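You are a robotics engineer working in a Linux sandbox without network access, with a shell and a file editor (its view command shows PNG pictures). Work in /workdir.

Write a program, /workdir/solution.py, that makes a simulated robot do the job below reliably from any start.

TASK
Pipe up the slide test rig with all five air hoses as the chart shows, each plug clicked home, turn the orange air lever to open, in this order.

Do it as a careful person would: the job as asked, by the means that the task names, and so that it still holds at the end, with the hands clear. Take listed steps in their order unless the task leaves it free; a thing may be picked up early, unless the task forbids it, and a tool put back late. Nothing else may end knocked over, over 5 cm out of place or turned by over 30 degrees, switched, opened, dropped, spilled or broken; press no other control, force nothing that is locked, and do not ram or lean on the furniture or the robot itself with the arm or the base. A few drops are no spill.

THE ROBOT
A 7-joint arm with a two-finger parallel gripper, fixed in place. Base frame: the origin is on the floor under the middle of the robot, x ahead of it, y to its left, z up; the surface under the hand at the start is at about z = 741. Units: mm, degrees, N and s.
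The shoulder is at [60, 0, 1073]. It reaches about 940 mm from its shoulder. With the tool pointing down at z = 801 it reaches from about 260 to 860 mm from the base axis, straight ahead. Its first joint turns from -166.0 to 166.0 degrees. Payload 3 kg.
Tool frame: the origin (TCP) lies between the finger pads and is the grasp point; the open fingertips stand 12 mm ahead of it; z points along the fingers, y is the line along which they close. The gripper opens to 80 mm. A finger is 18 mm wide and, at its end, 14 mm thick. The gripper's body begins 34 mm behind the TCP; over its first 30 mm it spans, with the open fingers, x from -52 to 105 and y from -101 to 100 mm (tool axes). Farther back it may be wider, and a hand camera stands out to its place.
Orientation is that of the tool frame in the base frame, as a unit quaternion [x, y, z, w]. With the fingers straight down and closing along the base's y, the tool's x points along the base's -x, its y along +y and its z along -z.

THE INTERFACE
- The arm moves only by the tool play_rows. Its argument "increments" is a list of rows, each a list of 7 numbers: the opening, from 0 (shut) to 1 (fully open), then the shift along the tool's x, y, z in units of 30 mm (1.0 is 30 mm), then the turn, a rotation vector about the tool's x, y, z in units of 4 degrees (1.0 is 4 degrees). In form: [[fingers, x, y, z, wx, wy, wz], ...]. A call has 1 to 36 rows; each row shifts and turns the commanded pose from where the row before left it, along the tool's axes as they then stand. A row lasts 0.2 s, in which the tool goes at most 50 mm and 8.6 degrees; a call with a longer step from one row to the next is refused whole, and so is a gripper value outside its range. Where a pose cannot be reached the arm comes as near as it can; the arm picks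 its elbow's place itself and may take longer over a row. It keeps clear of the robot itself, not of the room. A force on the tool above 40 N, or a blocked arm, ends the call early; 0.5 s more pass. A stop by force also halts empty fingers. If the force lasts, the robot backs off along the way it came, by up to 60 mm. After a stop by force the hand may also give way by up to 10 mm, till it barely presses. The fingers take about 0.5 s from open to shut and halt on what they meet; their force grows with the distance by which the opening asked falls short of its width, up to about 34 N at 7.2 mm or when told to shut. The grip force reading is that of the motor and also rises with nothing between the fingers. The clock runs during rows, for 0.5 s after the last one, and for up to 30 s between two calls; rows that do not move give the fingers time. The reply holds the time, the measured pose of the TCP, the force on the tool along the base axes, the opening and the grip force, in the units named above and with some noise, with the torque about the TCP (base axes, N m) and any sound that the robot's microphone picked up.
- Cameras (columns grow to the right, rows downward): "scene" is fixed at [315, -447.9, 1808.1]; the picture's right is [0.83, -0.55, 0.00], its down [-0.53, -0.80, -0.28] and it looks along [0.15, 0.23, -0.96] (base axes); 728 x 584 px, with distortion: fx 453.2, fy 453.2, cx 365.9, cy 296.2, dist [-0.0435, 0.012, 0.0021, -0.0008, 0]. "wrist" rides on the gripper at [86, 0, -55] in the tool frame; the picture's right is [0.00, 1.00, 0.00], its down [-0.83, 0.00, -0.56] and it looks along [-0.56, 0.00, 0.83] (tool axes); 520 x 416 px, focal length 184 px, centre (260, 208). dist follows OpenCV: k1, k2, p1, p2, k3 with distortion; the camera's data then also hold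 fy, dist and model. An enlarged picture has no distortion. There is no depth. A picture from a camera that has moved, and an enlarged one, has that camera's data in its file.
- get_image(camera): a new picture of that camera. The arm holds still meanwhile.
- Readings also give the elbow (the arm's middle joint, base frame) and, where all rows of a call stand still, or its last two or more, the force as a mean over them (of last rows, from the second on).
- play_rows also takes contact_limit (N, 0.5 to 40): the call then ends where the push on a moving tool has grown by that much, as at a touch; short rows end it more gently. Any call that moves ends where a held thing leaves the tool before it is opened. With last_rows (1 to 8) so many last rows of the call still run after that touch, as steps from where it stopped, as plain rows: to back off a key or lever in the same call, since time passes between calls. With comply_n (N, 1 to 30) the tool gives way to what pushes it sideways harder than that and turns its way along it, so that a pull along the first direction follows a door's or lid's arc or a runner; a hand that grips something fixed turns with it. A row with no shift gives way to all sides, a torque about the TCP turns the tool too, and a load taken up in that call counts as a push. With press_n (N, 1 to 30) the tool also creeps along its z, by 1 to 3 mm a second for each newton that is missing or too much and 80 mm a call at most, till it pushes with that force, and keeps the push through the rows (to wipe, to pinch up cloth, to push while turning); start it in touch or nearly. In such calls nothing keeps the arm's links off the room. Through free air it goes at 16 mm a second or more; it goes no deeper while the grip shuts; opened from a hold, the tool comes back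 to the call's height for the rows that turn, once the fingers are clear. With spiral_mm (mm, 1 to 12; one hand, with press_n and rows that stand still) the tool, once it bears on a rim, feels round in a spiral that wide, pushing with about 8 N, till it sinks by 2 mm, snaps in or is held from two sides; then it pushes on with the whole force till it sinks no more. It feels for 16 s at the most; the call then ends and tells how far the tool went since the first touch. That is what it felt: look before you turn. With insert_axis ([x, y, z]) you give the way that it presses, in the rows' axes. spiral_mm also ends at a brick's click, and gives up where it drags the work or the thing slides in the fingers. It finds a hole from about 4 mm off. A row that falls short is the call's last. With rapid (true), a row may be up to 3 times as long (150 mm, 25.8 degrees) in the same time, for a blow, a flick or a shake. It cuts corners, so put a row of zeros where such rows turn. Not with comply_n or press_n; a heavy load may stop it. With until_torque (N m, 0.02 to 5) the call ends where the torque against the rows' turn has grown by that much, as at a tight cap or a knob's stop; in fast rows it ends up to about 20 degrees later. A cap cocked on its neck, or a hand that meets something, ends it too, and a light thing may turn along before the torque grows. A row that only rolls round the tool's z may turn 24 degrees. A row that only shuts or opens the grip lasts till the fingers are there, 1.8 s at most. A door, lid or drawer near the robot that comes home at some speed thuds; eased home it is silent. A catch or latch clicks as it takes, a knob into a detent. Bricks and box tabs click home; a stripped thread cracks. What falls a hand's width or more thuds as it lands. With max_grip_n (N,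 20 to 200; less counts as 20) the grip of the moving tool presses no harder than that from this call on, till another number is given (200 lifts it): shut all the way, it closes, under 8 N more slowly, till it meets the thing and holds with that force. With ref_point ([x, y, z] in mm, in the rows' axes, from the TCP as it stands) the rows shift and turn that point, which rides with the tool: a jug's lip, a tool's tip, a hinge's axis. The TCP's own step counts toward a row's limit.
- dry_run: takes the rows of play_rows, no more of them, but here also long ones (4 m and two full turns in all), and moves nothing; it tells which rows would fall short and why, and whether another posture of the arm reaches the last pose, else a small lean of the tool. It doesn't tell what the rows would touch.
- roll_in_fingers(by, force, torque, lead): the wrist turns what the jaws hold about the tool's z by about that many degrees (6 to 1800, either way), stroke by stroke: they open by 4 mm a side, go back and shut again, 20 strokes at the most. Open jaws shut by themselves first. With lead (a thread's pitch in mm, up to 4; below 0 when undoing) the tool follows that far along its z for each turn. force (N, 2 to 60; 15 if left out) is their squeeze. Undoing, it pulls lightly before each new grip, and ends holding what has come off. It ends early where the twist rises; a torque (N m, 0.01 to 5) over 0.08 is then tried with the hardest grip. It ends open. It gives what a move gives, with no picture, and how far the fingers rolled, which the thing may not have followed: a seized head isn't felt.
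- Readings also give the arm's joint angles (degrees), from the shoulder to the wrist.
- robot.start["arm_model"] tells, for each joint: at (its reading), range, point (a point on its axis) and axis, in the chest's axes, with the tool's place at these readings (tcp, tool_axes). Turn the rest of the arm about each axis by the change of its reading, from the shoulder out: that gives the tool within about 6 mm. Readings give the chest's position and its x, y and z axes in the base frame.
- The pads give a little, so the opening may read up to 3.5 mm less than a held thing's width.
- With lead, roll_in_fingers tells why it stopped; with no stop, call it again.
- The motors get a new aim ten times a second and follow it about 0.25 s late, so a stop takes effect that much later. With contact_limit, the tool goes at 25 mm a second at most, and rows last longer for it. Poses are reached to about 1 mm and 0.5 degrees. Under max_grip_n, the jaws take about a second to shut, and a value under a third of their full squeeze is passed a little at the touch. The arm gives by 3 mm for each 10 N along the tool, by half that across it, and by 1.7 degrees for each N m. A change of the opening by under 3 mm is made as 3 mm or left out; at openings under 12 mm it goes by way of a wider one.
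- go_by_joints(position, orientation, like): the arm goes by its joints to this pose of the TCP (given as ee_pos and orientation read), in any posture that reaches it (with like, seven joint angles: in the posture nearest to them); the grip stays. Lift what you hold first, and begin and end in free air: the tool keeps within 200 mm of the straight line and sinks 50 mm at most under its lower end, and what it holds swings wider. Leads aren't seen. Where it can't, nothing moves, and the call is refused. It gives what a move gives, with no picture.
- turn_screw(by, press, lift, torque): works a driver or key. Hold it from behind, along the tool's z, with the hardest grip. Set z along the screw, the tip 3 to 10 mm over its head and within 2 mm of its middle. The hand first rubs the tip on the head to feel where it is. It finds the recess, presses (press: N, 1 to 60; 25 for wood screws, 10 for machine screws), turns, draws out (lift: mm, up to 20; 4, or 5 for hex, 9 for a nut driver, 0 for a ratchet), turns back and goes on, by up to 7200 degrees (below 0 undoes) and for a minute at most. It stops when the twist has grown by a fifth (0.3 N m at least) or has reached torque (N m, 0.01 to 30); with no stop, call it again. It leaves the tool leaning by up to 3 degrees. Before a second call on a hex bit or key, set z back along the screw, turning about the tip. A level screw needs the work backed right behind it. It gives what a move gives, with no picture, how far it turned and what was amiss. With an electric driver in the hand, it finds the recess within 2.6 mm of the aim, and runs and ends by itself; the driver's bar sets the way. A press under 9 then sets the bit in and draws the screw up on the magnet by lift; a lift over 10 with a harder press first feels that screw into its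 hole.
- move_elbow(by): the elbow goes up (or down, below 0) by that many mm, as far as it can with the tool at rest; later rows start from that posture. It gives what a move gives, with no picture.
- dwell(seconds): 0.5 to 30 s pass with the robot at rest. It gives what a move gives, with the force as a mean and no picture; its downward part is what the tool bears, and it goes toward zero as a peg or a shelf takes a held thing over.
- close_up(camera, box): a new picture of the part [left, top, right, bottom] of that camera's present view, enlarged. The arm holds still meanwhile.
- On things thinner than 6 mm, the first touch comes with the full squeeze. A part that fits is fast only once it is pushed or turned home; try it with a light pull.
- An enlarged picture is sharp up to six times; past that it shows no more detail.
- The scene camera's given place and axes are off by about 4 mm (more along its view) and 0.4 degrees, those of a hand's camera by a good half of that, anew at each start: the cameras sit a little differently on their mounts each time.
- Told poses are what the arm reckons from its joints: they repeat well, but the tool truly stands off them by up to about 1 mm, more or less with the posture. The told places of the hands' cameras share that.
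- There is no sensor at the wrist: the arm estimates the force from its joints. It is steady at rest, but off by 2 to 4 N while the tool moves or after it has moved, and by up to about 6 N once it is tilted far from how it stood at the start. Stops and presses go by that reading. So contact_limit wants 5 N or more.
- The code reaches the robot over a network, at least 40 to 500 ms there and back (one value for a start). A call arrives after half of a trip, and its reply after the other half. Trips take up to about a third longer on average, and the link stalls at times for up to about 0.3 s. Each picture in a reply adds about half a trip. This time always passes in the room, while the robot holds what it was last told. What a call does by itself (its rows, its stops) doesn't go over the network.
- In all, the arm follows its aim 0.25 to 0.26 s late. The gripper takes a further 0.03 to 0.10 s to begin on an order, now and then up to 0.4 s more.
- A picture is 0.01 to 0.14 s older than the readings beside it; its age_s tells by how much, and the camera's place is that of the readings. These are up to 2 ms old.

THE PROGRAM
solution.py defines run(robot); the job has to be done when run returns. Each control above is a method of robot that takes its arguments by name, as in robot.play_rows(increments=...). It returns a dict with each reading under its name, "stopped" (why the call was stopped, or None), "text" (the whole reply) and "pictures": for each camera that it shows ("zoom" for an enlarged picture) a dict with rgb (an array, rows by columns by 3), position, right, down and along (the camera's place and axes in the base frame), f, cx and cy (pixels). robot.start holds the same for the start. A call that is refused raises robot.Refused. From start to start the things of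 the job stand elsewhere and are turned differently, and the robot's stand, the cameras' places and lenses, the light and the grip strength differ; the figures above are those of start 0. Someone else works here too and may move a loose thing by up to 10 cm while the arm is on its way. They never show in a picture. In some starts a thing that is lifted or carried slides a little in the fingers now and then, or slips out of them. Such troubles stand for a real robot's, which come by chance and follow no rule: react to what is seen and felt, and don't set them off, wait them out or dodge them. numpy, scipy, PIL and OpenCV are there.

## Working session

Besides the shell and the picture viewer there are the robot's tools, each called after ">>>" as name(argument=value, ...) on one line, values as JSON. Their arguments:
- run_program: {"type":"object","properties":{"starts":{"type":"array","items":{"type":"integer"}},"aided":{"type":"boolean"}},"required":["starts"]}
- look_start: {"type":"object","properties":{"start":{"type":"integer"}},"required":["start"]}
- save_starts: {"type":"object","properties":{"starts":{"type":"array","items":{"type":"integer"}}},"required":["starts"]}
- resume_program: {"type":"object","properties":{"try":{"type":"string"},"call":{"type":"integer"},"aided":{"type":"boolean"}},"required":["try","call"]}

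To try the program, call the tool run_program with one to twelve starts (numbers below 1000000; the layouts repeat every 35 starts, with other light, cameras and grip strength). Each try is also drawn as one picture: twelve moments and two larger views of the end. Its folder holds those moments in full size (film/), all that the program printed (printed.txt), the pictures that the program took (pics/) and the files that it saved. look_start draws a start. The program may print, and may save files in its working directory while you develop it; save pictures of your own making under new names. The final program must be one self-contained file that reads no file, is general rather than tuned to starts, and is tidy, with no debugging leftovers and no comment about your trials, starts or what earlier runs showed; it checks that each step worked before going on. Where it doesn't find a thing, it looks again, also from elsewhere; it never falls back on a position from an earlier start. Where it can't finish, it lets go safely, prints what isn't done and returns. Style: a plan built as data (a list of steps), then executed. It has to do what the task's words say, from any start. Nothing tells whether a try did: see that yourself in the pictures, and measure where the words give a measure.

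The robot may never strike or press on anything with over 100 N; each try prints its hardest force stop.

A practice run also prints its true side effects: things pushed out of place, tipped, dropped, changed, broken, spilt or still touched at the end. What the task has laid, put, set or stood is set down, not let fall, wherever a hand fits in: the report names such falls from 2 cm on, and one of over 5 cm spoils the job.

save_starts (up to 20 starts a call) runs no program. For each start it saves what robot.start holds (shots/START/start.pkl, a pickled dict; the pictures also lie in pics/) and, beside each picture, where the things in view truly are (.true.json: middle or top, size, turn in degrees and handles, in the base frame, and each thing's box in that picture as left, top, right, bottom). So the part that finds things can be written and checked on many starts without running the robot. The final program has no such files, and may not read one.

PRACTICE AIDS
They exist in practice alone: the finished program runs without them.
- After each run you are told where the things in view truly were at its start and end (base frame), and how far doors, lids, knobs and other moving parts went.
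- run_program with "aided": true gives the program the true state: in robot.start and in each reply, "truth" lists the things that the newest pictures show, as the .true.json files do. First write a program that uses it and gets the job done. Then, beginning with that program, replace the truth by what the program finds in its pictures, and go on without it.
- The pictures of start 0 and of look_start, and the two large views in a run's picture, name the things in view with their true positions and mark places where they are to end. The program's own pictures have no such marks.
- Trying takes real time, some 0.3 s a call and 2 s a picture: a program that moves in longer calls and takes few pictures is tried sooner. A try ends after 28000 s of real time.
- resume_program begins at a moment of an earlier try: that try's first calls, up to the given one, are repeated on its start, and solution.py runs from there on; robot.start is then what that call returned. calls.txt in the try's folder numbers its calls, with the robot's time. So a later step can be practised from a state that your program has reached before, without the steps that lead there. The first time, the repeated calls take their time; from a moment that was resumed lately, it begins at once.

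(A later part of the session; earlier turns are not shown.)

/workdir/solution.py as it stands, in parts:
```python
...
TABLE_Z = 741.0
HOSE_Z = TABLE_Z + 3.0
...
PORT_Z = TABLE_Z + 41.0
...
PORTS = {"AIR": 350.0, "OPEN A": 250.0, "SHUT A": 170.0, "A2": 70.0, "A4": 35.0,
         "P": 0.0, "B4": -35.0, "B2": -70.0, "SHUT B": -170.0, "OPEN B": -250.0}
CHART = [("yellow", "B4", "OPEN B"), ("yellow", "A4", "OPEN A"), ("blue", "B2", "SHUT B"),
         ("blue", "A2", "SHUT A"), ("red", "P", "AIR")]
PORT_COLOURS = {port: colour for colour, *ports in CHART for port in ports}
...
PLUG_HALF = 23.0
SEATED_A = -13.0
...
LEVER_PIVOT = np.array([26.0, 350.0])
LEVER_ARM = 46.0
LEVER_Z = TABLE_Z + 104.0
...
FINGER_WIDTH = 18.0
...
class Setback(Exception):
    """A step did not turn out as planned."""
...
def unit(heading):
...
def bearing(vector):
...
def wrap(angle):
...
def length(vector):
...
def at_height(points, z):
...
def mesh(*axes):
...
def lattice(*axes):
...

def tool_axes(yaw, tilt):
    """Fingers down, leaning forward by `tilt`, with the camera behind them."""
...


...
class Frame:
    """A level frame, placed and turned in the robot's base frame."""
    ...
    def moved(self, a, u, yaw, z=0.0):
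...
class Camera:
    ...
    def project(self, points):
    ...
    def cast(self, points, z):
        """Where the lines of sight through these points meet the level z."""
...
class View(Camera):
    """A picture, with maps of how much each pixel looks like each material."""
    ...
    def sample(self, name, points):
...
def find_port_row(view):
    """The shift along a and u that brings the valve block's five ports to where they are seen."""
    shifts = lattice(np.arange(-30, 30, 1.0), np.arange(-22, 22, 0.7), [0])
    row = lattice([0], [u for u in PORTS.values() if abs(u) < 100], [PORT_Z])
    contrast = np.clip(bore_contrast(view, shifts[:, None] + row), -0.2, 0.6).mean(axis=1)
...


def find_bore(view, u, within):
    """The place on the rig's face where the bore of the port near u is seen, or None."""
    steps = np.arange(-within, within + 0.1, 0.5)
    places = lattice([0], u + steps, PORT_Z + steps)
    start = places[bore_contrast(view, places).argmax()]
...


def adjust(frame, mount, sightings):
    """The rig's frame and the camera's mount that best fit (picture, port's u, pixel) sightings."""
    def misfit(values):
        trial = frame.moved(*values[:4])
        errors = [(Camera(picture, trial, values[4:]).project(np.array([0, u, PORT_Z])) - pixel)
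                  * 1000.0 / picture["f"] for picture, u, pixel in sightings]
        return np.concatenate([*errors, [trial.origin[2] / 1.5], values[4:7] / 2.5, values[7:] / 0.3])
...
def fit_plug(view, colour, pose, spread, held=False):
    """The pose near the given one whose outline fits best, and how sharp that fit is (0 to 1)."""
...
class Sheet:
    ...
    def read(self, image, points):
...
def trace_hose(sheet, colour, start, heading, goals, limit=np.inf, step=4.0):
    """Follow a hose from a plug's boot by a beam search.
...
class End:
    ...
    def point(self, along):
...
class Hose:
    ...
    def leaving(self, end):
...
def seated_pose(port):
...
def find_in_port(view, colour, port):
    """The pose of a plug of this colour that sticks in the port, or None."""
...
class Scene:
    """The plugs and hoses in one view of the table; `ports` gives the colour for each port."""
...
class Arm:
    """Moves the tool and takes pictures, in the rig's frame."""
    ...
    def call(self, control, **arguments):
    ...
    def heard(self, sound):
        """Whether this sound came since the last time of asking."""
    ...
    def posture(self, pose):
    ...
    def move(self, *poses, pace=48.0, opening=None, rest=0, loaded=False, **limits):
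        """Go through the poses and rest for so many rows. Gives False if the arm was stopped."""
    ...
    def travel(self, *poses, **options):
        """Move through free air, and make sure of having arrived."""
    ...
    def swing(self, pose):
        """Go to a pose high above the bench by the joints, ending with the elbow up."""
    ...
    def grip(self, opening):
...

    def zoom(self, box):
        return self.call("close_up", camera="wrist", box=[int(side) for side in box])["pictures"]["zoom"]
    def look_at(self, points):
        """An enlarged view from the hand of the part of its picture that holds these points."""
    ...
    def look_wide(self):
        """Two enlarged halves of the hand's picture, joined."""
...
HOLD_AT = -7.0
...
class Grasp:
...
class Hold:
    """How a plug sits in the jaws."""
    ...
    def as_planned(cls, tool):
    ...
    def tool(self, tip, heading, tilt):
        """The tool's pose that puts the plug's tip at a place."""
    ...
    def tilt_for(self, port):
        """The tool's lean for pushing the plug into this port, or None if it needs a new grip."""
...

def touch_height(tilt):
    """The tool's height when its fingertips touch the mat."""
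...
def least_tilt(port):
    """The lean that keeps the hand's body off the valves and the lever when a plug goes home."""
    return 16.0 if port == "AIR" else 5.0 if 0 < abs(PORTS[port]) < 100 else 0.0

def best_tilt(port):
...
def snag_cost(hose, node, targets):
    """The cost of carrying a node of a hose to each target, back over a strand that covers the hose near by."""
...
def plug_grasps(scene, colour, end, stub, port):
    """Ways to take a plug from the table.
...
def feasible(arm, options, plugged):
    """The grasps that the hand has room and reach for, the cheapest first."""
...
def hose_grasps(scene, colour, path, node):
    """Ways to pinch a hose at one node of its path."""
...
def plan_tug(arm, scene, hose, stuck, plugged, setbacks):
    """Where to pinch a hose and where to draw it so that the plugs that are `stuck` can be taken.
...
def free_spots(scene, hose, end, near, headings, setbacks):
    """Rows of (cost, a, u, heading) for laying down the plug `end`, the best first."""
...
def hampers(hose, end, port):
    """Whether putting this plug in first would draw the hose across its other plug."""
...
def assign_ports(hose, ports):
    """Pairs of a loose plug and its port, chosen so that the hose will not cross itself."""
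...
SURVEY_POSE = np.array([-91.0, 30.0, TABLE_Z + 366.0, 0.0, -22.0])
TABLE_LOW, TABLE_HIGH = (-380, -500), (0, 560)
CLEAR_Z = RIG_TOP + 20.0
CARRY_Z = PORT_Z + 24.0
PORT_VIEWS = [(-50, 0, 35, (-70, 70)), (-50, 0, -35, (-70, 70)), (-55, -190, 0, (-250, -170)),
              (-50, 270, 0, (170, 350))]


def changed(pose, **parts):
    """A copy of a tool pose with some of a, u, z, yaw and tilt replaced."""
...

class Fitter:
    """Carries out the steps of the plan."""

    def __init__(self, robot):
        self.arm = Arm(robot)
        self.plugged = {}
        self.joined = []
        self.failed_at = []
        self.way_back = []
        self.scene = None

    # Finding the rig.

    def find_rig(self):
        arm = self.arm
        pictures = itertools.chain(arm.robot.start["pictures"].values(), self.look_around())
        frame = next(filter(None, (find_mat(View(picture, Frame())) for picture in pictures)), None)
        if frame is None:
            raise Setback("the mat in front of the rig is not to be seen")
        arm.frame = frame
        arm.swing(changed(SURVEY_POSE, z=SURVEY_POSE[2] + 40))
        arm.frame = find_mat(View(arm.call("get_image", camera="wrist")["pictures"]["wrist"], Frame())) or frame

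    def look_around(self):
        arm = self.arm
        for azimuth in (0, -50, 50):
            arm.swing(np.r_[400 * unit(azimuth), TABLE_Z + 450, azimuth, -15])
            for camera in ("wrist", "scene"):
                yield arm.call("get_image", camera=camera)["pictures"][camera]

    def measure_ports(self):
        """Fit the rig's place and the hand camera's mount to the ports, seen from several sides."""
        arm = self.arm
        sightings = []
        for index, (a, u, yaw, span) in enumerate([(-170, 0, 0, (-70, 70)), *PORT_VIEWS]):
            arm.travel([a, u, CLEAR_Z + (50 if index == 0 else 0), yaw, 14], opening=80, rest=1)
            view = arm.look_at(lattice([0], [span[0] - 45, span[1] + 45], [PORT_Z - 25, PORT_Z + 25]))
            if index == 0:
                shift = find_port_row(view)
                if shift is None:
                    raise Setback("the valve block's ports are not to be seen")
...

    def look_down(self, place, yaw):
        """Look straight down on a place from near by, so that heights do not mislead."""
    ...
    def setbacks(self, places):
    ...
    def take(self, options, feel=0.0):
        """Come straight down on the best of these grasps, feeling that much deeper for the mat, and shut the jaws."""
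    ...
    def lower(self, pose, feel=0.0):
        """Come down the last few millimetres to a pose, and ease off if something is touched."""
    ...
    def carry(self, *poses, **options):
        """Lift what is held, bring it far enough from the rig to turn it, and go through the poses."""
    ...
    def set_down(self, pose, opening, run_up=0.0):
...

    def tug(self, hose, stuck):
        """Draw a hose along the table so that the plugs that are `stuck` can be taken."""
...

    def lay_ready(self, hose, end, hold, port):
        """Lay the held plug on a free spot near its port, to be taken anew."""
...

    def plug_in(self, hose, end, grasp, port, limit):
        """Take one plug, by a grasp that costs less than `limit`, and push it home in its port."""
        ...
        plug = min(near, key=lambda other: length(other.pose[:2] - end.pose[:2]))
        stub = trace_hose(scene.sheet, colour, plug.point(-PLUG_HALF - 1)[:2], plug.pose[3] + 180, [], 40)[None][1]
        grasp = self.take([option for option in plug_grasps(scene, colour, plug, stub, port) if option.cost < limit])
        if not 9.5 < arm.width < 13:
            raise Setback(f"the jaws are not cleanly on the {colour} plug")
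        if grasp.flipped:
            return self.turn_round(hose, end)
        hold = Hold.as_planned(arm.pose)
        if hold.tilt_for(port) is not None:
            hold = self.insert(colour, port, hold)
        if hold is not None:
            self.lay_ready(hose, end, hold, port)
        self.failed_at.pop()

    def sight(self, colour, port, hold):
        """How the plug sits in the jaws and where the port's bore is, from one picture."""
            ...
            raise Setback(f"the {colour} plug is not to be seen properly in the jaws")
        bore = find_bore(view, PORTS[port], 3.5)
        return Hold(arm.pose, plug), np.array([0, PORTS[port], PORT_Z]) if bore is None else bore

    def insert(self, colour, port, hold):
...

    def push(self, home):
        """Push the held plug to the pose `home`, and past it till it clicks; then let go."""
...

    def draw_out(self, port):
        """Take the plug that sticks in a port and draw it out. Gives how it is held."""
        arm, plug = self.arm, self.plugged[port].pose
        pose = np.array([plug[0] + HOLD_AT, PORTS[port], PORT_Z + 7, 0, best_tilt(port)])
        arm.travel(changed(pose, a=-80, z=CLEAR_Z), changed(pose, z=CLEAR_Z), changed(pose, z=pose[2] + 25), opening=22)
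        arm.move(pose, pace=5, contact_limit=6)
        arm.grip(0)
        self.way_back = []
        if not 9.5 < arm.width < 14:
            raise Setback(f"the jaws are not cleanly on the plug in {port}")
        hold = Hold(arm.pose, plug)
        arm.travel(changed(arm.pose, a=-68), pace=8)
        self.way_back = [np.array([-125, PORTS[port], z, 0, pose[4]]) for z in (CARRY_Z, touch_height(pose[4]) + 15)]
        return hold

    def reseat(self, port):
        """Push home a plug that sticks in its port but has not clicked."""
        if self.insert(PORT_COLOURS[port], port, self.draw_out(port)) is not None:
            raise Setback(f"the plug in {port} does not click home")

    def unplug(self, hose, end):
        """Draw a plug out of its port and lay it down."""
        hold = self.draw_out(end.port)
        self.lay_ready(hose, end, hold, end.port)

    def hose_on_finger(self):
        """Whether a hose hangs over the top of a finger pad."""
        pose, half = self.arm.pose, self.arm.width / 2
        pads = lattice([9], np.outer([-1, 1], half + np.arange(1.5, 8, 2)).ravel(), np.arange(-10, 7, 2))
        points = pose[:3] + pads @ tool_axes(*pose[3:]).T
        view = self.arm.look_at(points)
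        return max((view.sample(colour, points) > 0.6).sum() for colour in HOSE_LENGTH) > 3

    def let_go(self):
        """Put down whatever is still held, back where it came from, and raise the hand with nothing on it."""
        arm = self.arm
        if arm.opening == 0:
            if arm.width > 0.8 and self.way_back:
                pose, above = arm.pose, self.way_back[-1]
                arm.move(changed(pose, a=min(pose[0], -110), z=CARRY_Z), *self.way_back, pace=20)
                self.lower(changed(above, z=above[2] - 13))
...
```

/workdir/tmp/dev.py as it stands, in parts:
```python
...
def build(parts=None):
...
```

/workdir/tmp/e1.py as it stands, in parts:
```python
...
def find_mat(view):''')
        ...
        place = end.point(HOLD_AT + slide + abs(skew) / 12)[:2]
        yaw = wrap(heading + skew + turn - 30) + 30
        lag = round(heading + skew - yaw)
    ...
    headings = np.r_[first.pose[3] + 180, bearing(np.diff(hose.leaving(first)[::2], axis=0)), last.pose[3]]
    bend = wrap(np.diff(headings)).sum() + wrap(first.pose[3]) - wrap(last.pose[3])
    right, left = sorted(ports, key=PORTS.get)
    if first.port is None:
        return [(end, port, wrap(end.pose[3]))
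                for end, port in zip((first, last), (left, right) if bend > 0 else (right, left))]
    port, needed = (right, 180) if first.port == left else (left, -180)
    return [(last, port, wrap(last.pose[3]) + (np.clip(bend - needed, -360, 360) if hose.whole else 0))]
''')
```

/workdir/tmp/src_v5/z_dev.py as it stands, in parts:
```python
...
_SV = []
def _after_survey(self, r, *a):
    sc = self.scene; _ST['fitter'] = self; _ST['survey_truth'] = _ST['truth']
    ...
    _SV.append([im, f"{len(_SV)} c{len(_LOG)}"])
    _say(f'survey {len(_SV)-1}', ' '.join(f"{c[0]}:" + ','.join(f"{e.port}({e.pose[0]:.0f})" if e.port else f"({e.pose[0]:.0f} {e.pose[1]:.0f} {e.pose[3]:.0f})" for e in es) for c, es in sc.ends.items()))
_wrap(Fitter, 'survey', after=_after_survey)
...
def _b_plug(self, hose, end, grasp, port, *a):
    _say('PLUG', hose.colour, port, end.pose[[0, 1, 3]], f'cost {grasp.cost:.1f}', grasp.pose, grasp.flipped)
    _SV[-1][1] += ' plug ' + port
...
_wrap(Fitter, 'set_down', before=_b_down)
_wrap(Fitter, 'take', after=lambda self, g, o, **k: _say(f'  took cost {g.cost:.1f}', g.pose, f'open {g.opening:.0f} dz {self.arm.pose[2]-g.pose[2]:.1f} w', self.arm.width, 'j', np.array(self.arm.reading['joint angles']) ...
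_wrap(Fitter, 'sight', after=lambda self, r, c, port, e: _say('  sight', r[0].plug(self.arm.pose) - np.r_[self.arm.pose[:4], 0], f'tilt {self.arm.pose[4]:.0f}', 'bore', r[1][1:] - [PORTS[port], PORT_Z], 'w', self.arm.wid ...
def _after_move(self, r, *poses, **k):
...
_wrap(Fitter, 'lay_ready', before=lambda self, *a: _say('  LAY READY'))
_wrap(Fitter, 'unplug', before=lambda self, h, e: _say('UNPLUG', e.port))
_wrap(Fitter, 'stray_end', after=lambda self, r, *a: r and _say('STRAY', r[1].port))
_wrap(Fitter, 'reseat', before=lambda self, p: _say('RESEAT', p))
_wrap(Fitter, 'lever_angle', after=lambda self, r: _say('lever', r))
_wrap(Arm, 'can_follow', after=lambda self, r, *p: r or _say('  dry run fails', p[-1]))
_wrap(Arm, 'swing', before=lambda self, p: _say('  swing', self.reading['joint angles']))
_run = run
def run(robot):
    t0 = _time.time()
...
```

```bash
cd /workdir; cat >> tmp/e1.py <<'E'
sub(P,"yaw = wrap(heading + skew + turn - 30) + 30","yaw = wrist_yaw(heading + skew + turn)")
sub(P,'''def touch_height(''','''def wrist_yaw(heading):
    """The yaw, about the middle of the wrist's range, at which the tool has this heading."""
    return wrap(heading - 25.0) + 25.0


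def touch_height(''')
sub(P,"+ wrap(first.pose[3]) - wrap(last.pose[3])","+ wrist_yaw(first.pose[3]) - wrist_yaw(last.pose[3])")
sub(P,"[(end, port, wrap(end.pose[3]))","[(end, port, wrist_yaw(end.pose[3]))")
sub(P,"[(last, port, wrap(last.pose[3]) + (np","[(last, port, wrist_yaw(last.pose[3]) + (np")
# ---- job
between(J,'class Fitter:','    def look_down','''class Fitter:
    """Carries out the steps of the plan.

    Each step takes the number of the attempt, makes one move, and gives True once it is seen to be done.
    """

    def __init__(self, robot):
        self.arm = Arm(robot)
        self.scene = None
        self.plugged = {}       # the poses of the plugs that stick in ports
        self.home = set()       # the ports in which a plug has clicked home
        self.joined = []        # the pairs of ports that are seen to be joined by one hose
        self.failed_at = []     # the places where a grasp came to nothing
        self.way_back = []      # the poses that bring what is held back to where it lay

    def perform(self, action, *details):
        for attempt in range(ATTEMPTS[action]):
            try:
                if getattr(self, action)(attempt, *details):
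                    return True
            except Setback as setback:
                print(f"{action} {' '.join(details)}: {setback}")
            self.scene = None
            try:
                self.let_go()
            except Setback as setback:
                print(f"letting go: {setback}")
        return False

    # Finding the rig.

    def find_rig(self, attempt):
        arm = self.arm
        pictures = itertools.chain([] if attempt else arm.robot.start["pictures"].values(), self.look_around(attempt))
        frame = next(filter(None, (find_mat(View(picture, Frame())) for picture in pictures)), None)
        if frame is None:
            raise Setback("the mat in front of the rig is not to be seen")
        arm.frame, arm.mount = frame, np.zeros(6)
        arm.swing(changed(SURVEY_POSE, u=SURVEY_POSE[1] + 25 * attempt, z=SURVEY_POSE[2] + 40))
        arm.frame = find_mat(View(arm.picture("wrist"), Frame())) or frame
        self.find_ports()
        return self.measure_ports()

    def look_around(self, attempt):
        arm = self.arm
        arm.frame = Frame()
        for azimuth in np.roll([0, -50, 50], attempt):
            arm.swing(np.r_[400 * unit(azimuth), TABLE_Z + 450, azimuth, -15])
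            yield from (arm.picture(camera) for camera in ("wrist", "scene"))

    def look_at_ports(self, pose, ports):
        self.arm.travel(*self.rise(), pose, opening=80, rest=1)
        sides = [PORTS[port] + aside for port in ports for aside in (-45, 45)]
        return self.arm.look_at(lattice([0], sides, [PORT_Z - 25, PORT_Z + 25]))

    def find_ports(self):
        """Correct the rig's frame by the valve block's ports, from a safe distance."""
        shift = find_port_row(self.look_at_ports(np.array([-170, 0, CLEAR_Z + 50, 0, 14]), VALVE_PORTS))
        if shift is None:
            raise Setback("the valve block's ports are not to be seen")
        self.arm.frame = self.arm.frame.moved(*shift, 0.0)

    def measure_ports(self):
        """Fit the rig's place and the hand camera's mount to the ports, seen from several sides."""
        arm = self.arm
        sightings = []
        for (a, u, z, yaw), ports in PORT_VIEWS:
            view = self.look_at_ports(np.array([a, u, z, yaw, 14]), ports)
            bores = {port: find_bore(view, port, 6) for port in ports}
            sightings += [(view.picture, port, view.project(bore)) for port, bore in bores.items() if bore is not None]
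            if len(sightings) > 10:
                arm.frame, arm.mount, misfit = adjust(arm.frame, arm.mount, sightings)
        if len(sightings) < 14 or misfit > 2.0:
            raise Setback("the ports could not be measured")
        return True

    # Looking at the table.

    def rise(self):
        pose = self.arm.pose
        return [changed(pose, z=CLEAR_Z)] if pose[2] < CLEAR_Z - 2 else []

    def survey(self, aside=0.0, check=False):
        """Look over the whole table from so far to the side.

        A plug that has clicked may be hidden by a hose; it is doubted only if asked, or if one was heard to come out.
        """
        arm, pose = self.arm, changed(SURVEY_POSE, u=SURVEY_POSE[1] + aside)
        arm.move(*self.rise(), pose, rest=1)
        if np.abs(arm.reading["joint angles"])[[2, 4]].max() > 40 or length(arm.pose - pose) > 5:
            arm.swing(pose)
        view = arm.look_wide()
        popped = arm.heard("pop")
        if popped or check:
            self.home = {port for port in sorted(self.home, key=PORTS.get)
                         if is_seen_home(view, port) or self.still_home(port, popped)}
        self.joined = [ports for ports in self.joined if ports <= self.home]
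        poses = {port: seated_pose(port) if port in self.home else find_in_port(view, port) for port in PORTS}
        self.plugged = {port: pose for port, pose in poses.items()
                        if port in self.home or pose is not None and self.setbacks(pose[:2]) < 6}
        self.scene = Scene(view, TABLE_LOW, TABLE_HIGH, self.plugged)

    def still_home(self, port, popped):
        """Whether a port still holds its plug, by a look from near by."""
        view = self.look_at_ports(np.array([-55, np.clip(PORTS[port], -200, 300), CLEAR_Z, 0, 14]), [port])
        return is_seen_home(view, port) or not popped and find_bore(view, port, 3) is None

''')
sub(J,'''PORT_VIEWS = [(-50, 0, 35, (-70, 70)), (-50, 0, -35, (-70, 70)), (-55, -190, 0, (-250, -170)),
              (-50, 270, 0, (170, 350))]
''','''PORT_VIEWS = [((-170, 0, CLEAR_Z + 50, 0), VALVE_PORTS),
              ((-50, 0, CLEAR_Z, 35), VALVE_PORTS),
              ((-50, 0, CLEAR_Z, -35), VALVE_PORTS),
              ((-55, -190, CLEAR_Z, 0), ("SHUT B", "OPEN B")),
              ((-50, 270, CLEAR_Z, 0), ("SHUT A", "OPEN A", "AIR"))]
ATTEMPTS = {"find_rig": 4, "connect": 45, "check_hoses": 5, "open_lever": 6}
''')
sub(H,'''CHART = [''','''VALVE_PORTS = ("A2", "A4", "P", "B4", "B2")
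CHART = [''')
sub(V,"[u for u in PORTS.values() if abs(u) < 100]","[PORTS[port] for port in VALVE_PORTS]")
sub(V,'''def find_bore(view, u, within):
    """The place on the rig's face where the bore of the port near u is seen, or None."""''','''def find_bore(view, port, within):
    """The place on the rig's face where the bore of a port is seen, or None."""''')
sub(V,"lattice([0], u + steps, PORT_Z + steps)","lattice([0], PORTS[port] + steps, PORT_Z + steps)")
sub(V,"(picture, port's u, pixel)","(picture, port, pixel)")
sub(V,'''project(np.array([0, u, PORT_Z])) - pixel)
                  * 1000.0 / picture["f"] for picture, u, pixel in sightings]''','''project(port_place(port)) - pixel)
                  * 1000.0 / picture["f"] for picture, port, pixel in sightings]''')
sub(H,'''def tool_axes(''','''def port_place(port):
    return np.array([0.0, PORTS[port], PORT_Z])


def tool_axes(''')
sub(P,"5.0 if 0 < abs(PORTS[port]) < 100 else 0.0","5.0 if port in VALVE_PORTS and port != \"P\" else 0.0")
sub(J,'''        bore = find_bore(view, PORTS[port], 3.5)
        return Hold(arm.pose, plug), np.array([0, PORTS[port], PORT_Z]) if bore is None else bore
''','''        bore = find_bore(view, port, 3.5)
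        return Hold(arm.pose, plug), port_place(port) if bore is None else bore
''')
sub(A,'''    def zoom(self''','''    def picture(self, camera):
        return self.call("get_image", camera=camera)["pictures"][camera]

    def zoom(self''')
between(J,'    def tug(','    def lay_ready','''    def find_strand(self, hose, node, yaw):
        """The grasps for one node of a hose, at the height at which two near views show it."""
        arm, place = self.arm, hose.path[node]
        heading = bearing(hose.path[node + 2] - hose.path[node - 2])
        scene = self.look_down(place, yaw)
        above, pose = scene.sheet.view, arm.pose
        sides = [pose + np.r_[55 * unit(heading + turn), 0, 0, 0] for turn in (90, -90)]
        arm.travel(min(sides, key=lambda side: (arm.posture(side) is None, length(side[:2] - [-190, 100]))), rest=1)
        beside = arm.look_at(np.vstack([at_height(place + 50 * unit(np.arange(0, 360, 30)), z)
                                        for z in (HOSE_Z, HOSE_Z + 40)]))
        spot = locate(hose, node, self.scene.sheet.view, [above, beside])
        seen_at = above.cast(spot, HOSE_Z)
        options = hose_grasps(scene, hose.colour, *stretch_about(scene.sheet, hose.colour, seen_at, heading))
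        for option in options:
            option.pose[:3] += np.r_[spot[:2] - seen_at, max(spot[2] - HOSE_Z - 5, 0)]
        return options

    def tug(self, hose, stuck):
        """Draw a hose along the table so that the plugs that are `stuck` can be taken."""
        plan = plan_tug(self.arm, self.scene, hose, stuck, self.plugged, self.setbacks)
        if plan is None:
            raise Setback(f"the {hose.colour} hose offers no hold")
        node, grasp, goal = plan
        self.failed_at.append(grasp.pose[:2])
        self.take([option for option in self.find_strand(hose, node, grasp.pose[3])
                   if abs(option.pose[3] - grasp.pose[3]) < 60 and option.cost < grasp.cost + 4], feel=3.0)
        if not 0.8 < self.arm.width < 4.2:
            raise Setback(f"the jaws are not cleanly on the {hose.colour} hose")
        self.set_down(goal, 20)
        self.failed_at.pop()

    def turn_round(self, hose, end, lag):
        """Turn the held plug as far toward its port as the wrist allows, and lay it down."""
        headings = np.arange(YAW_RANGE[0], YAW_RANGE[1] + 1, 15) + lag
        spots = free_spots(self.scene, hose, end, end.pose[:2], headings[np.argsort(np.abs(headings))[:6]],
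                           self.setbacks)
        tilt = self.arm.aim[4]
        options = [Grasp(cost, np.array([a, u, touch_height(tilt) + 1.5, heading - lag, tilt]), 22)
                   for cost, a, u, heading in spots]
        spot = next(feasible(self.arm, options, self.plugged), None)
        if spot is None:
            raise Setback(f"there is no room to turn the {hose.colour} plug round")
        self.set_down(spot.pose, 22)

''')
sub(J,"def plug_in(self, hose, end, grasp, port, limit):","def plug_in(self, hose, end, grasp, port, winding, limit):")
sub(J,'''        stub = trace_hose(scene.sheet, colour, plug.point(-PLUG_HALF - 1)[:2], plug.pose[3] + 180, [], 40)[None][1]
        grasp = self.take([option for option in plug_grasps(scene, colour, plug, stub, port) if option.cost < limit])
''','''        stub = trace_hose(scene.sheet, colour, plug.point(-PLUG_HALF - 1)[:2], plug.pose[3] + 180, limit=40)[None][1]
        options = plug_grasps(scene, colour, plug, stub, port, winding)
        grasp = self.take([option for option in options if option.cost < limit])
''')
sub(J,'''        if grasp.flipped:
            return self.turn_round(hose, end)
        hold = Hold.as_planned(arm.pose)
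        if hold.tilt_for(port) is not None:
            hold = self.insert(colour, port, hold)
        if hold is not None:
            self.lay_ready(hose, end, hold, port)
        self.failed_at.pop()
''','''        if grasp.lag:
            self.turn_round(hose, end, grasp.lag)
        else:
            hold = Hold.as_planned(arm.pose)
            if hold.tilt_for(port) is not None:
                hold = self.insert(port, hold)
            if port not in self.home:
                self.lay_ready(hose, end, hold, port)
        self.failed_at.pop()
''')
between(J,'    def sight(','    def push(','''    def sight(self, port, hold):
        """How the plug sits in the jaws (None if that is not plain) and where the port's bore is, from one picture."""
        arm = self.arm
        plug = expected = hold.plug(arm.pose)
        view = arm.look_at(np.vstack([port_place(port) + lattice([0], [-9, 9], [-9, 9]),
                                      expected[:3] + lattice([-28], [-10, 10], [-10, 8])]))
        for _ in range(2):
            plug, sharpness = fit_plug(view, PORT_COLOURS[port], plug, [3.5, 1, 2.5, 1.5, 6], held=True)
            if sharpness > 0.55 and abs(plug[4] - expected[4]) < 8 and length(plug[:3] - expected[:3]) < 5:
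                break
        bore = find_bore(view, port, 3.5)
        return Hold(arm.pose, plug) if sharpness > 0.4 else None, port_place(port) if bore is None else bore

    def insert(self, port, hold):
        """Carry the held plug to the port and push till it clicks. Gives how it was last held."""
        arm = self.arm
        front = hold.tool([-38, PORTS[port], PORT_Z - 2], 0, hold.tilt_for(port))
        self.carry(changed(front, a=-110, z=CARRY_Z), front, rest=1)
        for _ in range(2):
            if arm.width < 9:
                raise Setback("the plug slipped out of the jaws")
            seen, bore = self.sight(port, hold)
            hold = seen or hold
            if seen is None or hold.tilt_for(port) is None:
                break
            home = hold.tool(bore + [SEATED_A + PLUG_HALF, 0, 0.7], 0, hold.tilt_for(port))
            if self.push(home):
                self.home.add(port)
                break
            arm.travel(changed(home, a=home[0] - 20), front, pace=10, loaded=True, rest=1)
        return hold

''')
between(J,'    def draw_out(',None,'''    def draw_out(self, port):
        """Take the plug that sticks in a port and draw it out. Gives how it is held."""
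        arm, plug = self.arm, self.plugged[port]
        pose = np.array([plug[0] + HOLD_AT, PORTS[port], PORT_Z + 7, 0, best_tilt(port)])
        self.failed_at.append(plug[:2])
        arm.travel(changed(pose, a=-80, z=CLEAR_Z), changed(pose, z=CLEAR_Z), changed(pose, z=pose[2] + 25), opening=22)
        arm.move(pose, pace=5, contact_limit=6)
        arm.grip(0)
        self.way_back = []
        if not 9.5 < arm.width < 14:
            raise Setback(f"the jaws are not cleanly on the plug in {port}")
        self.failed_at.pop()
        self.home.discard(port)
        hold = Hold(arm.pose, plug)
        arm.travel(changed(arm.pose, a=-68), pace=8)
        self.way_back = [np.array([-125, PORTS[port], z, 0, pose[4]]) for z in (CARRY_Z, touch_height(pose[4]) + 15)]
        return hold

    def hooked_side(self):
        """Raise the hand, and give the side (1 or -1) of a finger that a hose comes up with, or else 0."""
        arm, reach = self.arm, round(self.arm.width / 2) + 24
        grid = mesh([FINGER_WIDTH / 2], np.arange(-reach, reach + 1), np.arange(-30, 9))[0]
        before = True
        for _ in range(2):
            arm.move(changed(arm.pose, z=arm.pose[2] + 34), pace=20)
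            points = arm.pose[:3] + grid @ tool_axes(*arm.pose[3:]).T
            strands = thick_strands(arm.look_at(points.reshape(-1, 3)), points)
            hanging = strands & before
            if hanging.sum() < 5:
                return 0
            before = ndimage.binary_dilation(strands, iterations=2)
        return 1 if grid[hanging][:, 1].mean() > 0 else -1

    def shed(self, side):
        """Draw the open hand sideways, low over the table, so that a hose slides off the finger on that side."""
        arm, pose = self.arm, self.arm.pose
        sweep = 45 * side * unit(pose[3] + 90)
        middle = np.clip(pose[:2], [-265 + abs(sweep[0]), -300], [-130 - abs(sweep[0]), 400])
        start, end = (np.r_[place, touch_height(0) + 15, pose[3], 0] for place in (middle - sweep, middle + sweep))
        arm.move(changed(start, z=pose[2]), start, pace=15)
        arm.grip(70)
        arm.move(end, pace=8)

    def let_go(self):
        """Put down whatever is still held, back where it came from, and raise the hand with nothing on it."""
        arm = self.arm
        if arm.opening == 0:
            if arm.width > 0.8 and self.way_back:
                pose, above = arm.pose, self.way_back[-1]
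                arm.move(changed(pose, a=min(pose[0], -110), z=CARRY_Z), *self.way_back, pace=20)
                self.lower(changed(above, z=above[2] - 13))
            arm.grip(min(max(arm.width + 10, 22), 80))
        for turn in (1, 1, -1, 1):
            side = self.hooked_side() if self.rise() else 0
            if not side:
                break
            print("A hose hangs on a finger; laying it off.")
            self.shed(side * turn)
        arm.move(*self.rise(), pace=25)

    # Connecting the hoses.

    def pick_hose(self, colour, ports):
        """The hose that is already in one of these ports, or else the loose one nearest to them."""
        hoses = [hose for hose in self.scene.hoses(colour, self.joined)
                 if all(end.port in (None, *ports) for end in hose.ends)]
        if not hoses:
            raise Setback(f"no {colour} hose is to be seen")
        middle = np.mean([PORTS[port] for port in ports])
        return min(hoses, key=lambda hose: (all(end.port is None for end in hose.ends),
                                            abs(hose.path[:, 1].mean() - middle) + 100 * (not hose.whole)))

    def advance(self, attempt, colour, ports):
        """Do the one next thing that brings this hose nearer to its ports; later attempts are less choosy."""
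        for port in ports:
            if port in self.plugged and port not in self.home:
                self.insert(port, self.draw_out(port))
                return
        hose = self.pick_hose(colour, ports)
        limit = GOOD_ENOUGH + np.clip(attempt - 8, 0, 12)
        options, stuck = [], []
        for end, port, winding in assign_ports(hose, ports):
            if attempt % 16 > 11:
                winding = wrist_yaw(winding)
            grasps = plug_grasps(self.scene, colour, end, hose.leaving(end)[:10], port, winding)
            grasp = next(feasible(self.arm, grasps, self.plugged), None)
            cost = np.inf if grasp is None else grasp.cost if end.seen else GOOD_ENOUGH - 1
            cost += self.setbacks(end.pose[:2]) + snag_cost(hose, hose.node(end), np.array([-110, PORTS[port]]))
            if cost < limit:
                options.append((cost + 4.0 * hampers(hose, end, port), end, grasp, port, winding))
            else:
                stuck.append(end)
        if options:
            _, end, grasp, port, winding = min(options, key=lambda option: option[0])
            if not stuck or attempt > 3 or stuck[0].pose[0] < -130 and not hampers(hose, end, port):
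                self.plug_in(hose, end, grasp, port, winding, limit + 0.5)
                return
        self.tug(hose, stuck)

    def stray_end(self, colour, ports):
        """A plug in one of these ports whose hose is seen to run elsewhere than to the other, with that hose."""
        for hose in self.scene.hoses(colour, self.joined):
            inside = [end for end in hose.ends if end.port in ports]
            if hose.whole and len(inside) == 1:
                return hose, inside[0]
        return None

    def connect(self, attempt, colour, *ports):
        """Join two ports by one hose."""
        if self.scene is None:
            self.survey((0, 0, 0, 0, 90, -90)[attempt % 6])
        if not self.home.issuperset(ports):
            self.advance(attempt, colour, ports)
            return False
        for aside in (110, -110, 0):
            stray = self.stray_end(colour, ports)
            if stray is None:
                self.joined.append(set(ports))
                return True
            self.survey(aside)
        hose, end = stray
        self.lay_ready(hose, end, self.draw_out(end.port), end.port)
        return False

    def check_hoses(self, attempt):
        """Look at all the plugs once more, and put right whatever has come out again."""
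        self.survey(check=True)
        undone = [hose for hose in CHART if set(hose[1:]) not in self.joined]
        if not all(self.perform("connect", *hose) for hose in undone):
            raise Setback(f"not all the hoses are in their ports after check {attempt + 1}")
        return not undone

    # Opening the air.

    def lever_angle(self, aside):
        """How far the lever is turned from shut, as seen from above."""
        arm = self.arm
        arm.travel(*self.rise(), np.r_[LEVER_PIVOT + [-20, aside - 10], LEVER_Z + 110, 0, -10], opening=80, rest=1)
        view = arm.look_at(at_height(LEVER_PIVOT + 75 * unit(np.arange(0, 360, 30)), LEVER_Z))
        angles = np.arange(-20.0, 111)
        spokes = LEVER_PIVOT + np.arange(20, 52, 4)[:, None, None] * unit(-90 - angles)
        orange = view.sample("orange", at_height(spokes, LEVER_Z - 2)).mean(axis=0)
        if orange.max() < 0.6:
            raise Setback("the lever is not to be seen")
        return angles[orange > 0.85 * orange.max()].mean()

    def open_lever(self, attempt):
        """Take the lever by its end and swing it round to its stop."""
        arm = self.arm
        angle = self.lever_angle(-15 * (attempt // 2))
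        if angle > 84:
            arm.move(SURVEY_POSE)
            return True
        arc = [np.r_[LEVER_PIVOT + LEVER_ARM * unit(-90 - turned), LEVER_Z, 90 - turned, 0]
               for turned in np.linspace(angle, 92, 16)]
        arm.travel(changed(arc[0], z=LEVER_Z + 60), changed(arc[0], z=LEVER_Z + 30), opening=32)
        arm.move(arc[0], pace=5, contact_limit=8)
        self.way_back = []
        arm.grip(0)
        arm.move(*arc[1:])
        arm.grip(32)
        arm.move(changed(arm.pose, z=LEVER_Z + 60), pace=20)
        return False


PLAN = [("find_rig",),
        *[("connect", *hose) for hose in CHART],
        ("check_hoses",),
        ("open_lever",)]


def run(robot):
    fitter = Fitter(robot)
    for index, step in enumerate(PLAN):
        if not fitter.perform(*step):
            print("Not done:", "; ".join(" ".join(step) for step in PLAN[index:]))
            return
    print("All five hoses are plugged in and the air lever is open.")
''')
# ---- dev
sub(Z,"def _after_survey(self, r, *a):","def _after_survey(self, r, *a, **k):")
sub(Z,'''f"{e.port}({e.pose[0]:.0f})" if e.port else''','''(f"{e.port}({e.pose[0]:.0f})" + ('' if e.port in self.home else '?')) if e.port else''')
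sub(Z,"grasp.pose, grasp.flipped)","grasp.pose, f'lag {grasp.lag} wind {a[0]:.0f}')")
sub(Z,"f'  took cost {g.cost:.1f}', g.pose,","f'  took cost {g.cost:.1f} lag {g.lag:.0f}', g.pose,")
sub(Z,"lambda self, r, c, port, e: _say('  sight', r[0]","lambda self, r, port, e: _say('!! no sight') if r[0] is None else _say('  sight', r[0]")
sub(Z,"_wrap(Fitter, 'unplug', before=lambda self, h, e: _say('UNPLUG', e.port))\n","_wrap(Fitter, 'still_home', after=lambda self, r, *a: _say('  still home?', *a, r))\n_wrap(Fitter, 'shed', before=lambda self, s: _say('  shed', s, self.arm.pose))\n")
sub(Z,"_wrap(Fitter, 'reseat', before=lambda self, p: _say('RESEAT', p))","_wrap(Fitter, 'draw_out', before=lambda self, p: _say('DRAW OUT', p))")
sub(Z,"after=lambda self, r: _say('lever', r))","after=lambda self, r, a: _say('lever', r))")
sub(Z,"_run = run\n",'''_locate = locate
def locate(hose, node, *a):
    s = _locate(hose, node, *a); _say('  strand', s[:2] - hose.path[node], f'h {s[2] - HOSE_Z:.0f}'); return s
_run = run
''')
E
python3 tmp/e1.py && tmp/mk.sh
cat > tmp/res.py <<'E'
# usage: res.py snippet.py run... ; builds a dev solution that resumes with the frames of those runs
exec(open('/workdir/tmp/rl.py').read())
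known=[]
for run_ in sys.argv[2:]:
    start,log=load(run_); T=text(run_)
    m=re.search(r'frame \[(.*?)\] (\S+) mount \[(.*?)\]',T)
    w=start['pictures']['wrist']
    known.append(dict(frame=[*map(float,m[1].split()),float(m[2])],mount=[*map(float,m[3].split())],arm_model=start['arm_model'],chest=start['chest position'],wrist={k:w[k] for k in('f','cx','cy')},
        at={round(r['time'],1):(kw['increments'][-1][0]*80) for n,kw,r in log if n=='play_rows'},places=[r['ee_pos'] for n,kw,r in log if n=='play_rows']))
src=build()+open('/workdir/src/z_dev.py').read()+f'''
_KNOWN={known!r}
def _run(robot):
    s=dict(robot.start); k=min(_KNOWN,key=lambda k:length(np.array(k['places'])-s['ee_pos']).min())
    s.update({{'arm_model':k['arm_model'],'chest position':k['chest'],'pictures':{{'wrist':{{**k['wrist'],'rgb':np.zeros((416,520,3))}}}}}}); robot.start=s
    f=Fitter(robot); x,y,z,yaw=k['frame']; f.arm.frame=Frame(x,y,yaw,z); f.arm.mount=np.array(k['mount']); f.arm.aim=f.arm.pose
    f.arm.opening=list(k['at'].values())[length(np.array(k['places'])-s['ee_pos']).argmin()] if s['grip_width']<14 else s['grip_width']
    _ST['echo']=True
    snippet(f)
'''+open(sys.argv[1]).read()
open('/workdir/solution.py','w').write(src)
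E
cat > tmp/sn1.py <<'E'
def snippet(f):
    f.let_go(); f.survey()
E
python3 tmp/res.py tmp/sn1.py 024_start15 024_start19 024_start31 024_start17
python3 - <<'E'
exec(open('/workdir/tmp/rl.py').read())
for run,ks in (('024_start19',range(172,178)),('024_start31',range(162,170)),('024_start17',range(362,369))):
  start,log=load(run)
  for k in ks:
    n,kw,r=log[k]
    print(run,k+1,n,len(kw.get('increments',[])),np.round(r.get('ee_pos',[0]),0),r.get('grip_width'))
E
sed -n 76,80p runs/024_start15/calls.txt | cut -c1-100
```

```text
1641 solution.py
024_start19 173 play_rows 9 [ 470. -272.  774.] 2.1
024_start19 174 play_rows 6 [ 469. -271.  760.] 2.1
024_start19 175 play_rows 1 [ 469. -271.  760.] 19.9
024_start19 176 play_rows 2 [ 469. -272.  800.] 20.0
024_start19 177 close_up 0 [0] None
024_start19 178 play_rows 3 [ 470. -272.  776.] 20.0
024_start31 163 play_rows 20 [610. 106. 775.] 2.8
024_start31 164 play_rows 7 [610. 105. 760.] 2.8
024_start31 165 play_rows 1 [610. 105. 760.] 19.9
024_start31 166 play_rows 2 [610. 105. 799.] 19.9
024_start31 167 close_up 0 [0] None
024_start31 168 play_rows 3 [609. 106. 868.] 19.9
024_start31 169 play_rows 11 [ 599.  347. 1106.] 19.9
024_start31 170 close_up 0 [0] None
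024_start17 363 play_rows 12 [400. 466. 774.] 1.6
024_start17 364 play_rows 7 [399. 466. 760.] 1.6
024_start17 365 play_rows 1 [399. 465. 760.] 19.6
024_start17 366 play_rows 2 [399. 465. 800.] 19.6
024_start17 367 close_up 0 [0] None
024_start17 368 play_rows 3 [398. 465. 868.] 19.6
024_start17 369 play_rows 11 [ 528.  417. 1106.] 19.8
76 113.9 s play_rows
77 115.7 s play_rows
78 116.7 s play_rows
79 117.7 s play_rows
80 117.8 s close_up
```

>>> resume_program(try="024_start15", call=78)

```text
start 15: the program ran to its end; ended at 131 s after 15 calls; force stops 0; side effects: none; picture: runs/025_start15/film.png
truly, at the start (base frame, mm): red air hose middle [446.0, 185.0, 744.0]; red hose plug middle [528.0, 27.0, 748.0], turned -145.0 degrees; red hose plug middle [564.0, 52.0, 748.0], turned -145.0 degrees; yellow air hose middle [368.0, 391.0, 744.0]; yellow hose plug middle [446.0, 319.0, 748.0], turned -164.0 degrees; yellow hose plug middle [489.0, 331.0, 748.0], turned -164.0 degrees; blue air hose middle [326.0, 505.0, 745.0]; blue hose plug middle [375.0, 414.0, 748.0], turned -140.0 degrees; blue hose plug middle [408.0, 442.0, 748.0], turned -140.0 degrees; yellow air hose middle [617.0, 68.0, 744.0]; yellow hose plug middle [527.0, 176.0, 748.0], turned 13.0 degrees; yellow hose plug middle [570.0, 186.0, 748.0], turned 13.0 degrees; blue air hose middle [719.0, 100.0, 745.0]; blue hose plug middle [629.0, 150.0, 748.0], turned 49.0 degrees; blue hose plug middle [658.0, 183.0, 748.0], turned 49.0 degrees; orange air lever middle [412.0, 558.0, 836.0], turned to 0.0 degrees (shut 0.0, open 90.0)
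truly, at the end (base frame, mm): red air hose middle [446.0, 185.0, 744.0]; red hose plug middle [528.0, 27.0, 748.0], turned -145.0 degrees; red hose plug middle [564.0, 52.0, 748.0], turned -145.0 degrees; yellow air hose middle [306.0, 450.0, 757.0]; yellow hose plug middle [387.0, 343.0, 749.0], turned 63.0 degrees; yellow hose plug middle [374.0, 397.0, 748.0], turned -144.0 degrees; blue air hose middle [326.0, 505.0, 745.0]; blue hose plug middle [376.0, 415.0, 748.0], turned -138.0 degrees; blue hose plug middle [408.0, 442.0, 748.0], turned -140.0 degrees; yellow air hose middle [642.0, 123.0, 758.0]; yellow hose plug middle [630.0, 284.0, 782.0], turned -45.0 degrees; yellow hose plug middle [782.0, 132.0, 782.0], turned -45.0 degrees; blue air hose middle [719.0, 100.0, 745.0]; blue hose plug middle [629.0, 150.0, 748.0], turned 49.0 degrees; blue hose plug middle [658.0, 183.0, 748.0], turned 49.0 degrees; orange air lever middle [412.0, 558.0, 836.0], turned to 0.0 degrees (shut 0.0, open 90.0)
truly, parts that move: orange air lever turns from 0 (shut) to 90 (open) degrees: 0 at the start, 0 to 0 on the way, 0 at the end
[119s c4] !! A hose hangs on a finger; laying it off.
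[119s c4]   shed -1 [-162.3  363.3  828.     1.3   -0. ]
[131s c15] survey 0 b:(-58 235 -94),(-65 -127 93),(-100 238 -90),(-109 -130 94) y:B4(-14)?,OPEN B(-14)?,(-144 180 -72),(-115 227 -94) r:(-268 -145 -100),(-225 -153 -101)
[131s c15] END real 17 cpu 2
 [131s c15] survey 0 b:(-58 235 -94),(-65 -127 93),(-100 238 -90),(-109 -130 94) y:B4(-14)?,OPEN B(-14)?,(-144 180 -72),(-115 227 -94) r:(-268 -145 -10 | surveys 1 tugs 0 setbacks 0 pops 0 lay 0 hang 1 stray 0
```

>>> resume_program(try="024_start19", call=175)

```text
start 19: the program ran to its end; ended at 341 s after 22 calls; force stops 0; side effects: none; picture: runs/026_start19/film.png
truly, at the start (base frame, mm): red air hose middle [366.0, -110.0, 747.0]; red hose plug middle [425.0, -201.0, 748.0], turned 178.0 degrees; red hose plug middle [469.0, -202.0, 748.0], turned 178.0 degrees; yellow air hose middle [374.0, 60.0, 744.0]; yellow hose plug middle [391.0, -77.0, 748.0], turned -164.0 degrees; yellow hose plug middle [433.0, -65.0, 748.0], turned -164.0 degrees; blue air hose middle [578.0, 77.0, 744.0]; blue hose plug middle [528.0, -4.0, 748.0], turned 146.0 degrees; blue hose plug middle [565.0, -29.0, 748.0], turned 146.0 degrees; yellow air hose middle [535.0, -398.0, 744.0]; yellow hose plug middle [510.0, -263.0, 748.0], turned 1.0 degrees; yellow hose plug middle [554.0, -262.0, 748.0], turned 1.0 degrees; blue air hose middle [455.0, -439.0, 745.0]; blue hose plug middle [432.0, -338.0, 748.0], turned 0.0 degrees; blue hose plug middle [476.0, -338.0, 748.0], turned 0.0 degrees; orange air lever middle [636.0, 104.0, 836.0], turned to 0.0 degrees (shut 0.0, open 90.0)
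truly, at the end (base frame, mm): red air hose middle [366.0, -110.0, 747.0]; red hose plug middle [425.0, -201.0, 748.0], turned 178.0 degrees; red hose plug middle [469.0, -202.0, 748.0], turned 178.0 degrees; yellow air hose middle [474.0, -59.0, 758.0]; yellow hose plug middle [597.0, -175.0, 783.0], turned -89.0 degrees; yellow hose plug middle [597.0, 40.0, 783.0], turned -90.0 degrees; blue air hose middle [578.0, 77.0, 744.0]; blue hose plug middle [528.0, -4.0, 748.0], turned 146.0 degrees; blue hose plug middle [565.0, -29.0, 748.0], turned 146.0 degrees; yellow air hose middle [478.0, -334.0, 757.0]; yellow hose plug middle [597.0, -459.0, 782.0], turned 85.0 degrees; yellow hose plug middle [587.0, -264.0, 746.0], turned -96.0 degrees; blue air hose middle [487.0, -286.0, 755.0]; blue hose plug middle [597.0, -279.0, 782.0], turned -91.0 degrees; blue hose plug middle [486.0, -225.0, 751.0], turned 0.0 degrees; orange air lever middle [636.0, 104.0, 836.0], turned to 0.0 degrees (shut 0.0, open 90.0)
truly, parts that move: orange air lever turns from 0 (shut) to 90 (open) degrees: 0 at the start, 0 to 0 on the way, 0 at the end
[314s c4] !! A hose hangs on a finger; laying it off.
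[314s c4]   shed -1 [-141.3  -61.5  827.7  -95.1   -0.2]
[324s c11] !! A hose hangs on a finger; laying it off.
[324s c11]   shed 1 [-219.2  -57.5  837.3  -95.     0. ]
[327s c12]     play_rows None ['heard: pop'] F [-0.9, 0.9, -0.2]
[339s c22] survey 0 b:B2(-13)?,(-123 -15 89),(-80 207 -125),(-43 182 -125) y:OPEN A(-12)?,A4(-13)?,OPEN B(-13)?,(-23 -54 -6) r:(-139 9 -91),(-183 11 -91)
[339s c22] END real 31 cpu 2
 [339s c22] survey 0 b:B2(-13)?,(-123 -15 89),(-80 207 -125),(-43 182 -125) y:OPEN A(-12)?,A4(-13)?,OPEN B(-13)?,(-23 -54 -6) r:(-139 9 -91),(-183 11 - | surveys 1 tugs 0 setbacks 1 pops 1 lay 0 hang 2 stray 0
```

>>> resume_program(try="024_start31", call=165)

```text
start 31: the program ran to its end; ended at 315 s after 15 calls; force stops 0; side effects: none; picture: runs/027_start31/film.png
truly, at the start (base frame, mm): red air hose middle [392.0, 322.0, 744.0]; red hose plug middle [506.0, 185.0, 748.0], turned -133.0 degrees; red hose plug middle [536.0, 217.0, 748.0], turned -133.0 degrees; yellow air hose middle [400.0, 521.0, 744.0]; yellow hose plug middle [392.0, 384.0, 748.0], turned -174.0 degrees; yellow hose plug middle [436.0, 388.0, 748.0], turned -174.0 degrees; blue air hose middle [502.0, 457.0, 745.0]; blue hose plug middle [521.0, 355.0, 748.0], turned -158.0 degrees; blue hose plug middle [562.0, 372.0, 748.0], turned -158.0 degrees; yellow air hose middle [685.0, 181.0, 745.0]; yellow hose plug middle [626.0, 306.0, 748.0], turned 22.0 degrees; yellow hose plug middle [668.0, 317.0, 748.0], turned 16.0 degrees; blue air hose middle [691.0, 102.0, 745.0]; blue hose plug middle [603.0, 162.0, 748.0], turned 44.0 degrees; blue hose plug middle [625.0, 169.0, 749.0], turned 63.0 degrees; orange air lever middle [483.0, 629.0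, 836.0], turned to 0.0 degrees (shut 0.0, open 90.0)
truly, at the end (base frame, mm): red air hose middle [392.0, 321.0, 744.0]; red hose plug middle [506.0, 185.0, 748.0], turned -133.0 degrees; red hose plug middle [536.0, 217.0, 748.0], turned -133.0 degrees; yellow air hose middle [504.0, 392.0, 754.0]; yellow hose plug middle [652.0, 404.0, 782.0], turned -44.0 degrees; yellow hose plug middle [500.0, 556.0, 782.0], turned -45.0 degrees; blue air hose middle [617.0, 204.0, 767.0]; blue hose plug middle [622.0, 113.0, 749.0], turned -83.0 degrees; blue hose plug middle [577.0, 356.0, 749.0], turned -26.0 degrees; yellow air hose middle [726.0, 214.0, 756.0]; yellow hose plug middle [701.0, 355.0, 782.0], turned -44.0 degrees; yellow hose plug middle [853.0, 203.0, 782.0], turned -45.0 degrees; blue air hose middle [713.0, 217.0, 760.0]; blue hose plug middle [726.0, 330.0, 783.0], turned -45.0 degrees; blue hose plug middle [797.0, 259.0, 782.0], turned -45.0 degrees; orange air lever middle [483.0, 629.0, 836.0], turned to 0.0 degrees (shut 0.0, open 90.0)
truly, parts that move: orange air lever turns from 0 (shut) to 90 (open) degrees: 0 at the start, 0 to 0 on the way, 0 at the end
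[299s c4] !! A hose hangs on a finger; laying it off.
[299s c4]   shed 1 [-254.7 -147.5  828.5  -62.4   -0.2]
[314s c15] survey 0 b:B2(-13)?,SHUT B(-13)?,(-240 -151 142),(-101 53 18) y:OPEN A(-14)?,A4(-14)?,B4(-13)?,OPEN B(-13)? r:(-272 -17 -88),(-228 -15 -88)
[314s c15] END real 21 cpu 3
 [314s c15] survey 0 b:B2(-13)?,SHUT B(-13)?,(-240 -151 142),(-101 53 18) y:OPEN A(-14)?,A4(-14)?,B4(-13)?,OPEN B(-13)? r:(-272 -17 -88),(-228 -15 -88) | surveys 1 tugs 0 setbacks 0 pops 0 lay 0 hang 1 stray 0
```

>>> resume_program(try="024_start17", call=365)

```text
start 17: the program ran to its end; ended at 666 s after 8 calls; force stops 0; side effects: ah yellow1 hose is still touched; picture: runs/028_start17/film.png
truly, at the start (base frame, mm): red air hose middle [422.0, 284.0, 744.0]; red hose plug middle [505.0, 139.0, 748.0], turned -162.0 degrees; red hose plug middle [547.0, 153.0, 748.0], turned -162.0 degrees; yellow air hose middle [324.0, 545.0, 744.0]; yellow hose plug middle [443.0, 474.0, 748.0], turned -112.0 degrees; yellow hose plug middle [459.0, 515.0, 748.0], turned -112.0 degrees; blue air hose middle [281.0, 622.0, 745.0]; blue hose plug middle [372.0, 572.0, 748.0], turned -106.0 degrees; blue hose plug middle [384.0, 614.0, 748.0], turned -106.0 degrees; yellow air hose middle [628.0, 244.0, 744.0]; yellow hose plug middle [503.0, 303.0, 748.0], turned 56.0 degrees; yellow hose plug middle [528.0, 339.0, 748.0], turned 56.0 degrees; blue air hose middle [678.0, 310.0, 744.0]; blue hose plug middle [591.0, 365.0, 748.0], turned 46.0 degrees; blue hose plug middle [621.0, 396.0, 746.0], turned 46.0 degrees; orange air lever middle [412.0, 700.0, 836.0], turned to 0.0 degrees (shut 0.0, open 90.0)
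truly, at the end (base frame, mm): red air hose middle [389.0, 464.0, 753.0]; red hose plug middle [606.0, 450.0, 783.0], turned -45.0 degrees; red hose plug middle [358.0, 698.0, 782.0], turned -45.0 degrees; yellow air hose middle [480.0, 489.0, 976.0]; yellow hose plug middle [564.0, 419.0, 1031.0], turned -37.0 degrees; yellow hose plug middle [431.0, 624.0, 788.0], turned -39.0 degrees; blue air hose middle [537.0, 485.0, 792.0]; blue hose plug middle [484.0, 569.0, 782.0], turned 136.0 degrees; blue hose plug middle [556.0, 500.0, 782.0], turned 129.0 degrees; yellow air hose middle [658.0, 277.0, 757.0]; yellow hose plug middle [631.0, 425.0, 782.0], turned -45.0 degrees; yellow hose plug middle [783.0, 273.0, 782.0], turned -45.0 degrees; blue air hose middle [623.0, 299.0, 764.0]; blue hose plug middle [655.0, 401.0, 782.0], turned -45.0 degrees; blue hose plug middle [726.0, 330.0, 783.0], turned -45.0 degrees; orange air lever middle [412.0, 700.0, 836.0], turned to 0.0 degrees (shut 0.0, open 90.0)
truly, parts that move: orange air lever turns from 0 (shut) to 90 (open) degrees: 0 at the start, 0 to 0 on the way, 0 at the end
[665s c8] survey 0 b:SHUT A(-15)?,A2(-13)?,B2(-13)?,SHUT B(-13)? y:OPEN A(-9)?,B4(-14)?,OPEN B(-13)? r:AIR(-13)?,P(-13)?
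[665s c8] END real 12 cpu 3
 [665s c8] survey 0 b:SHUT A(-15)?,A2(-13)?,B2(-13)?,SHUT B(-13)? y:OPEN A(-9)?,B4(-14)?,OPEN B(-13)? r:AIR(-13)?,P(-13)? | surveys 1 tugs 0 setbacks -1 pops 0 lay 0 hang 0 stray 0
```

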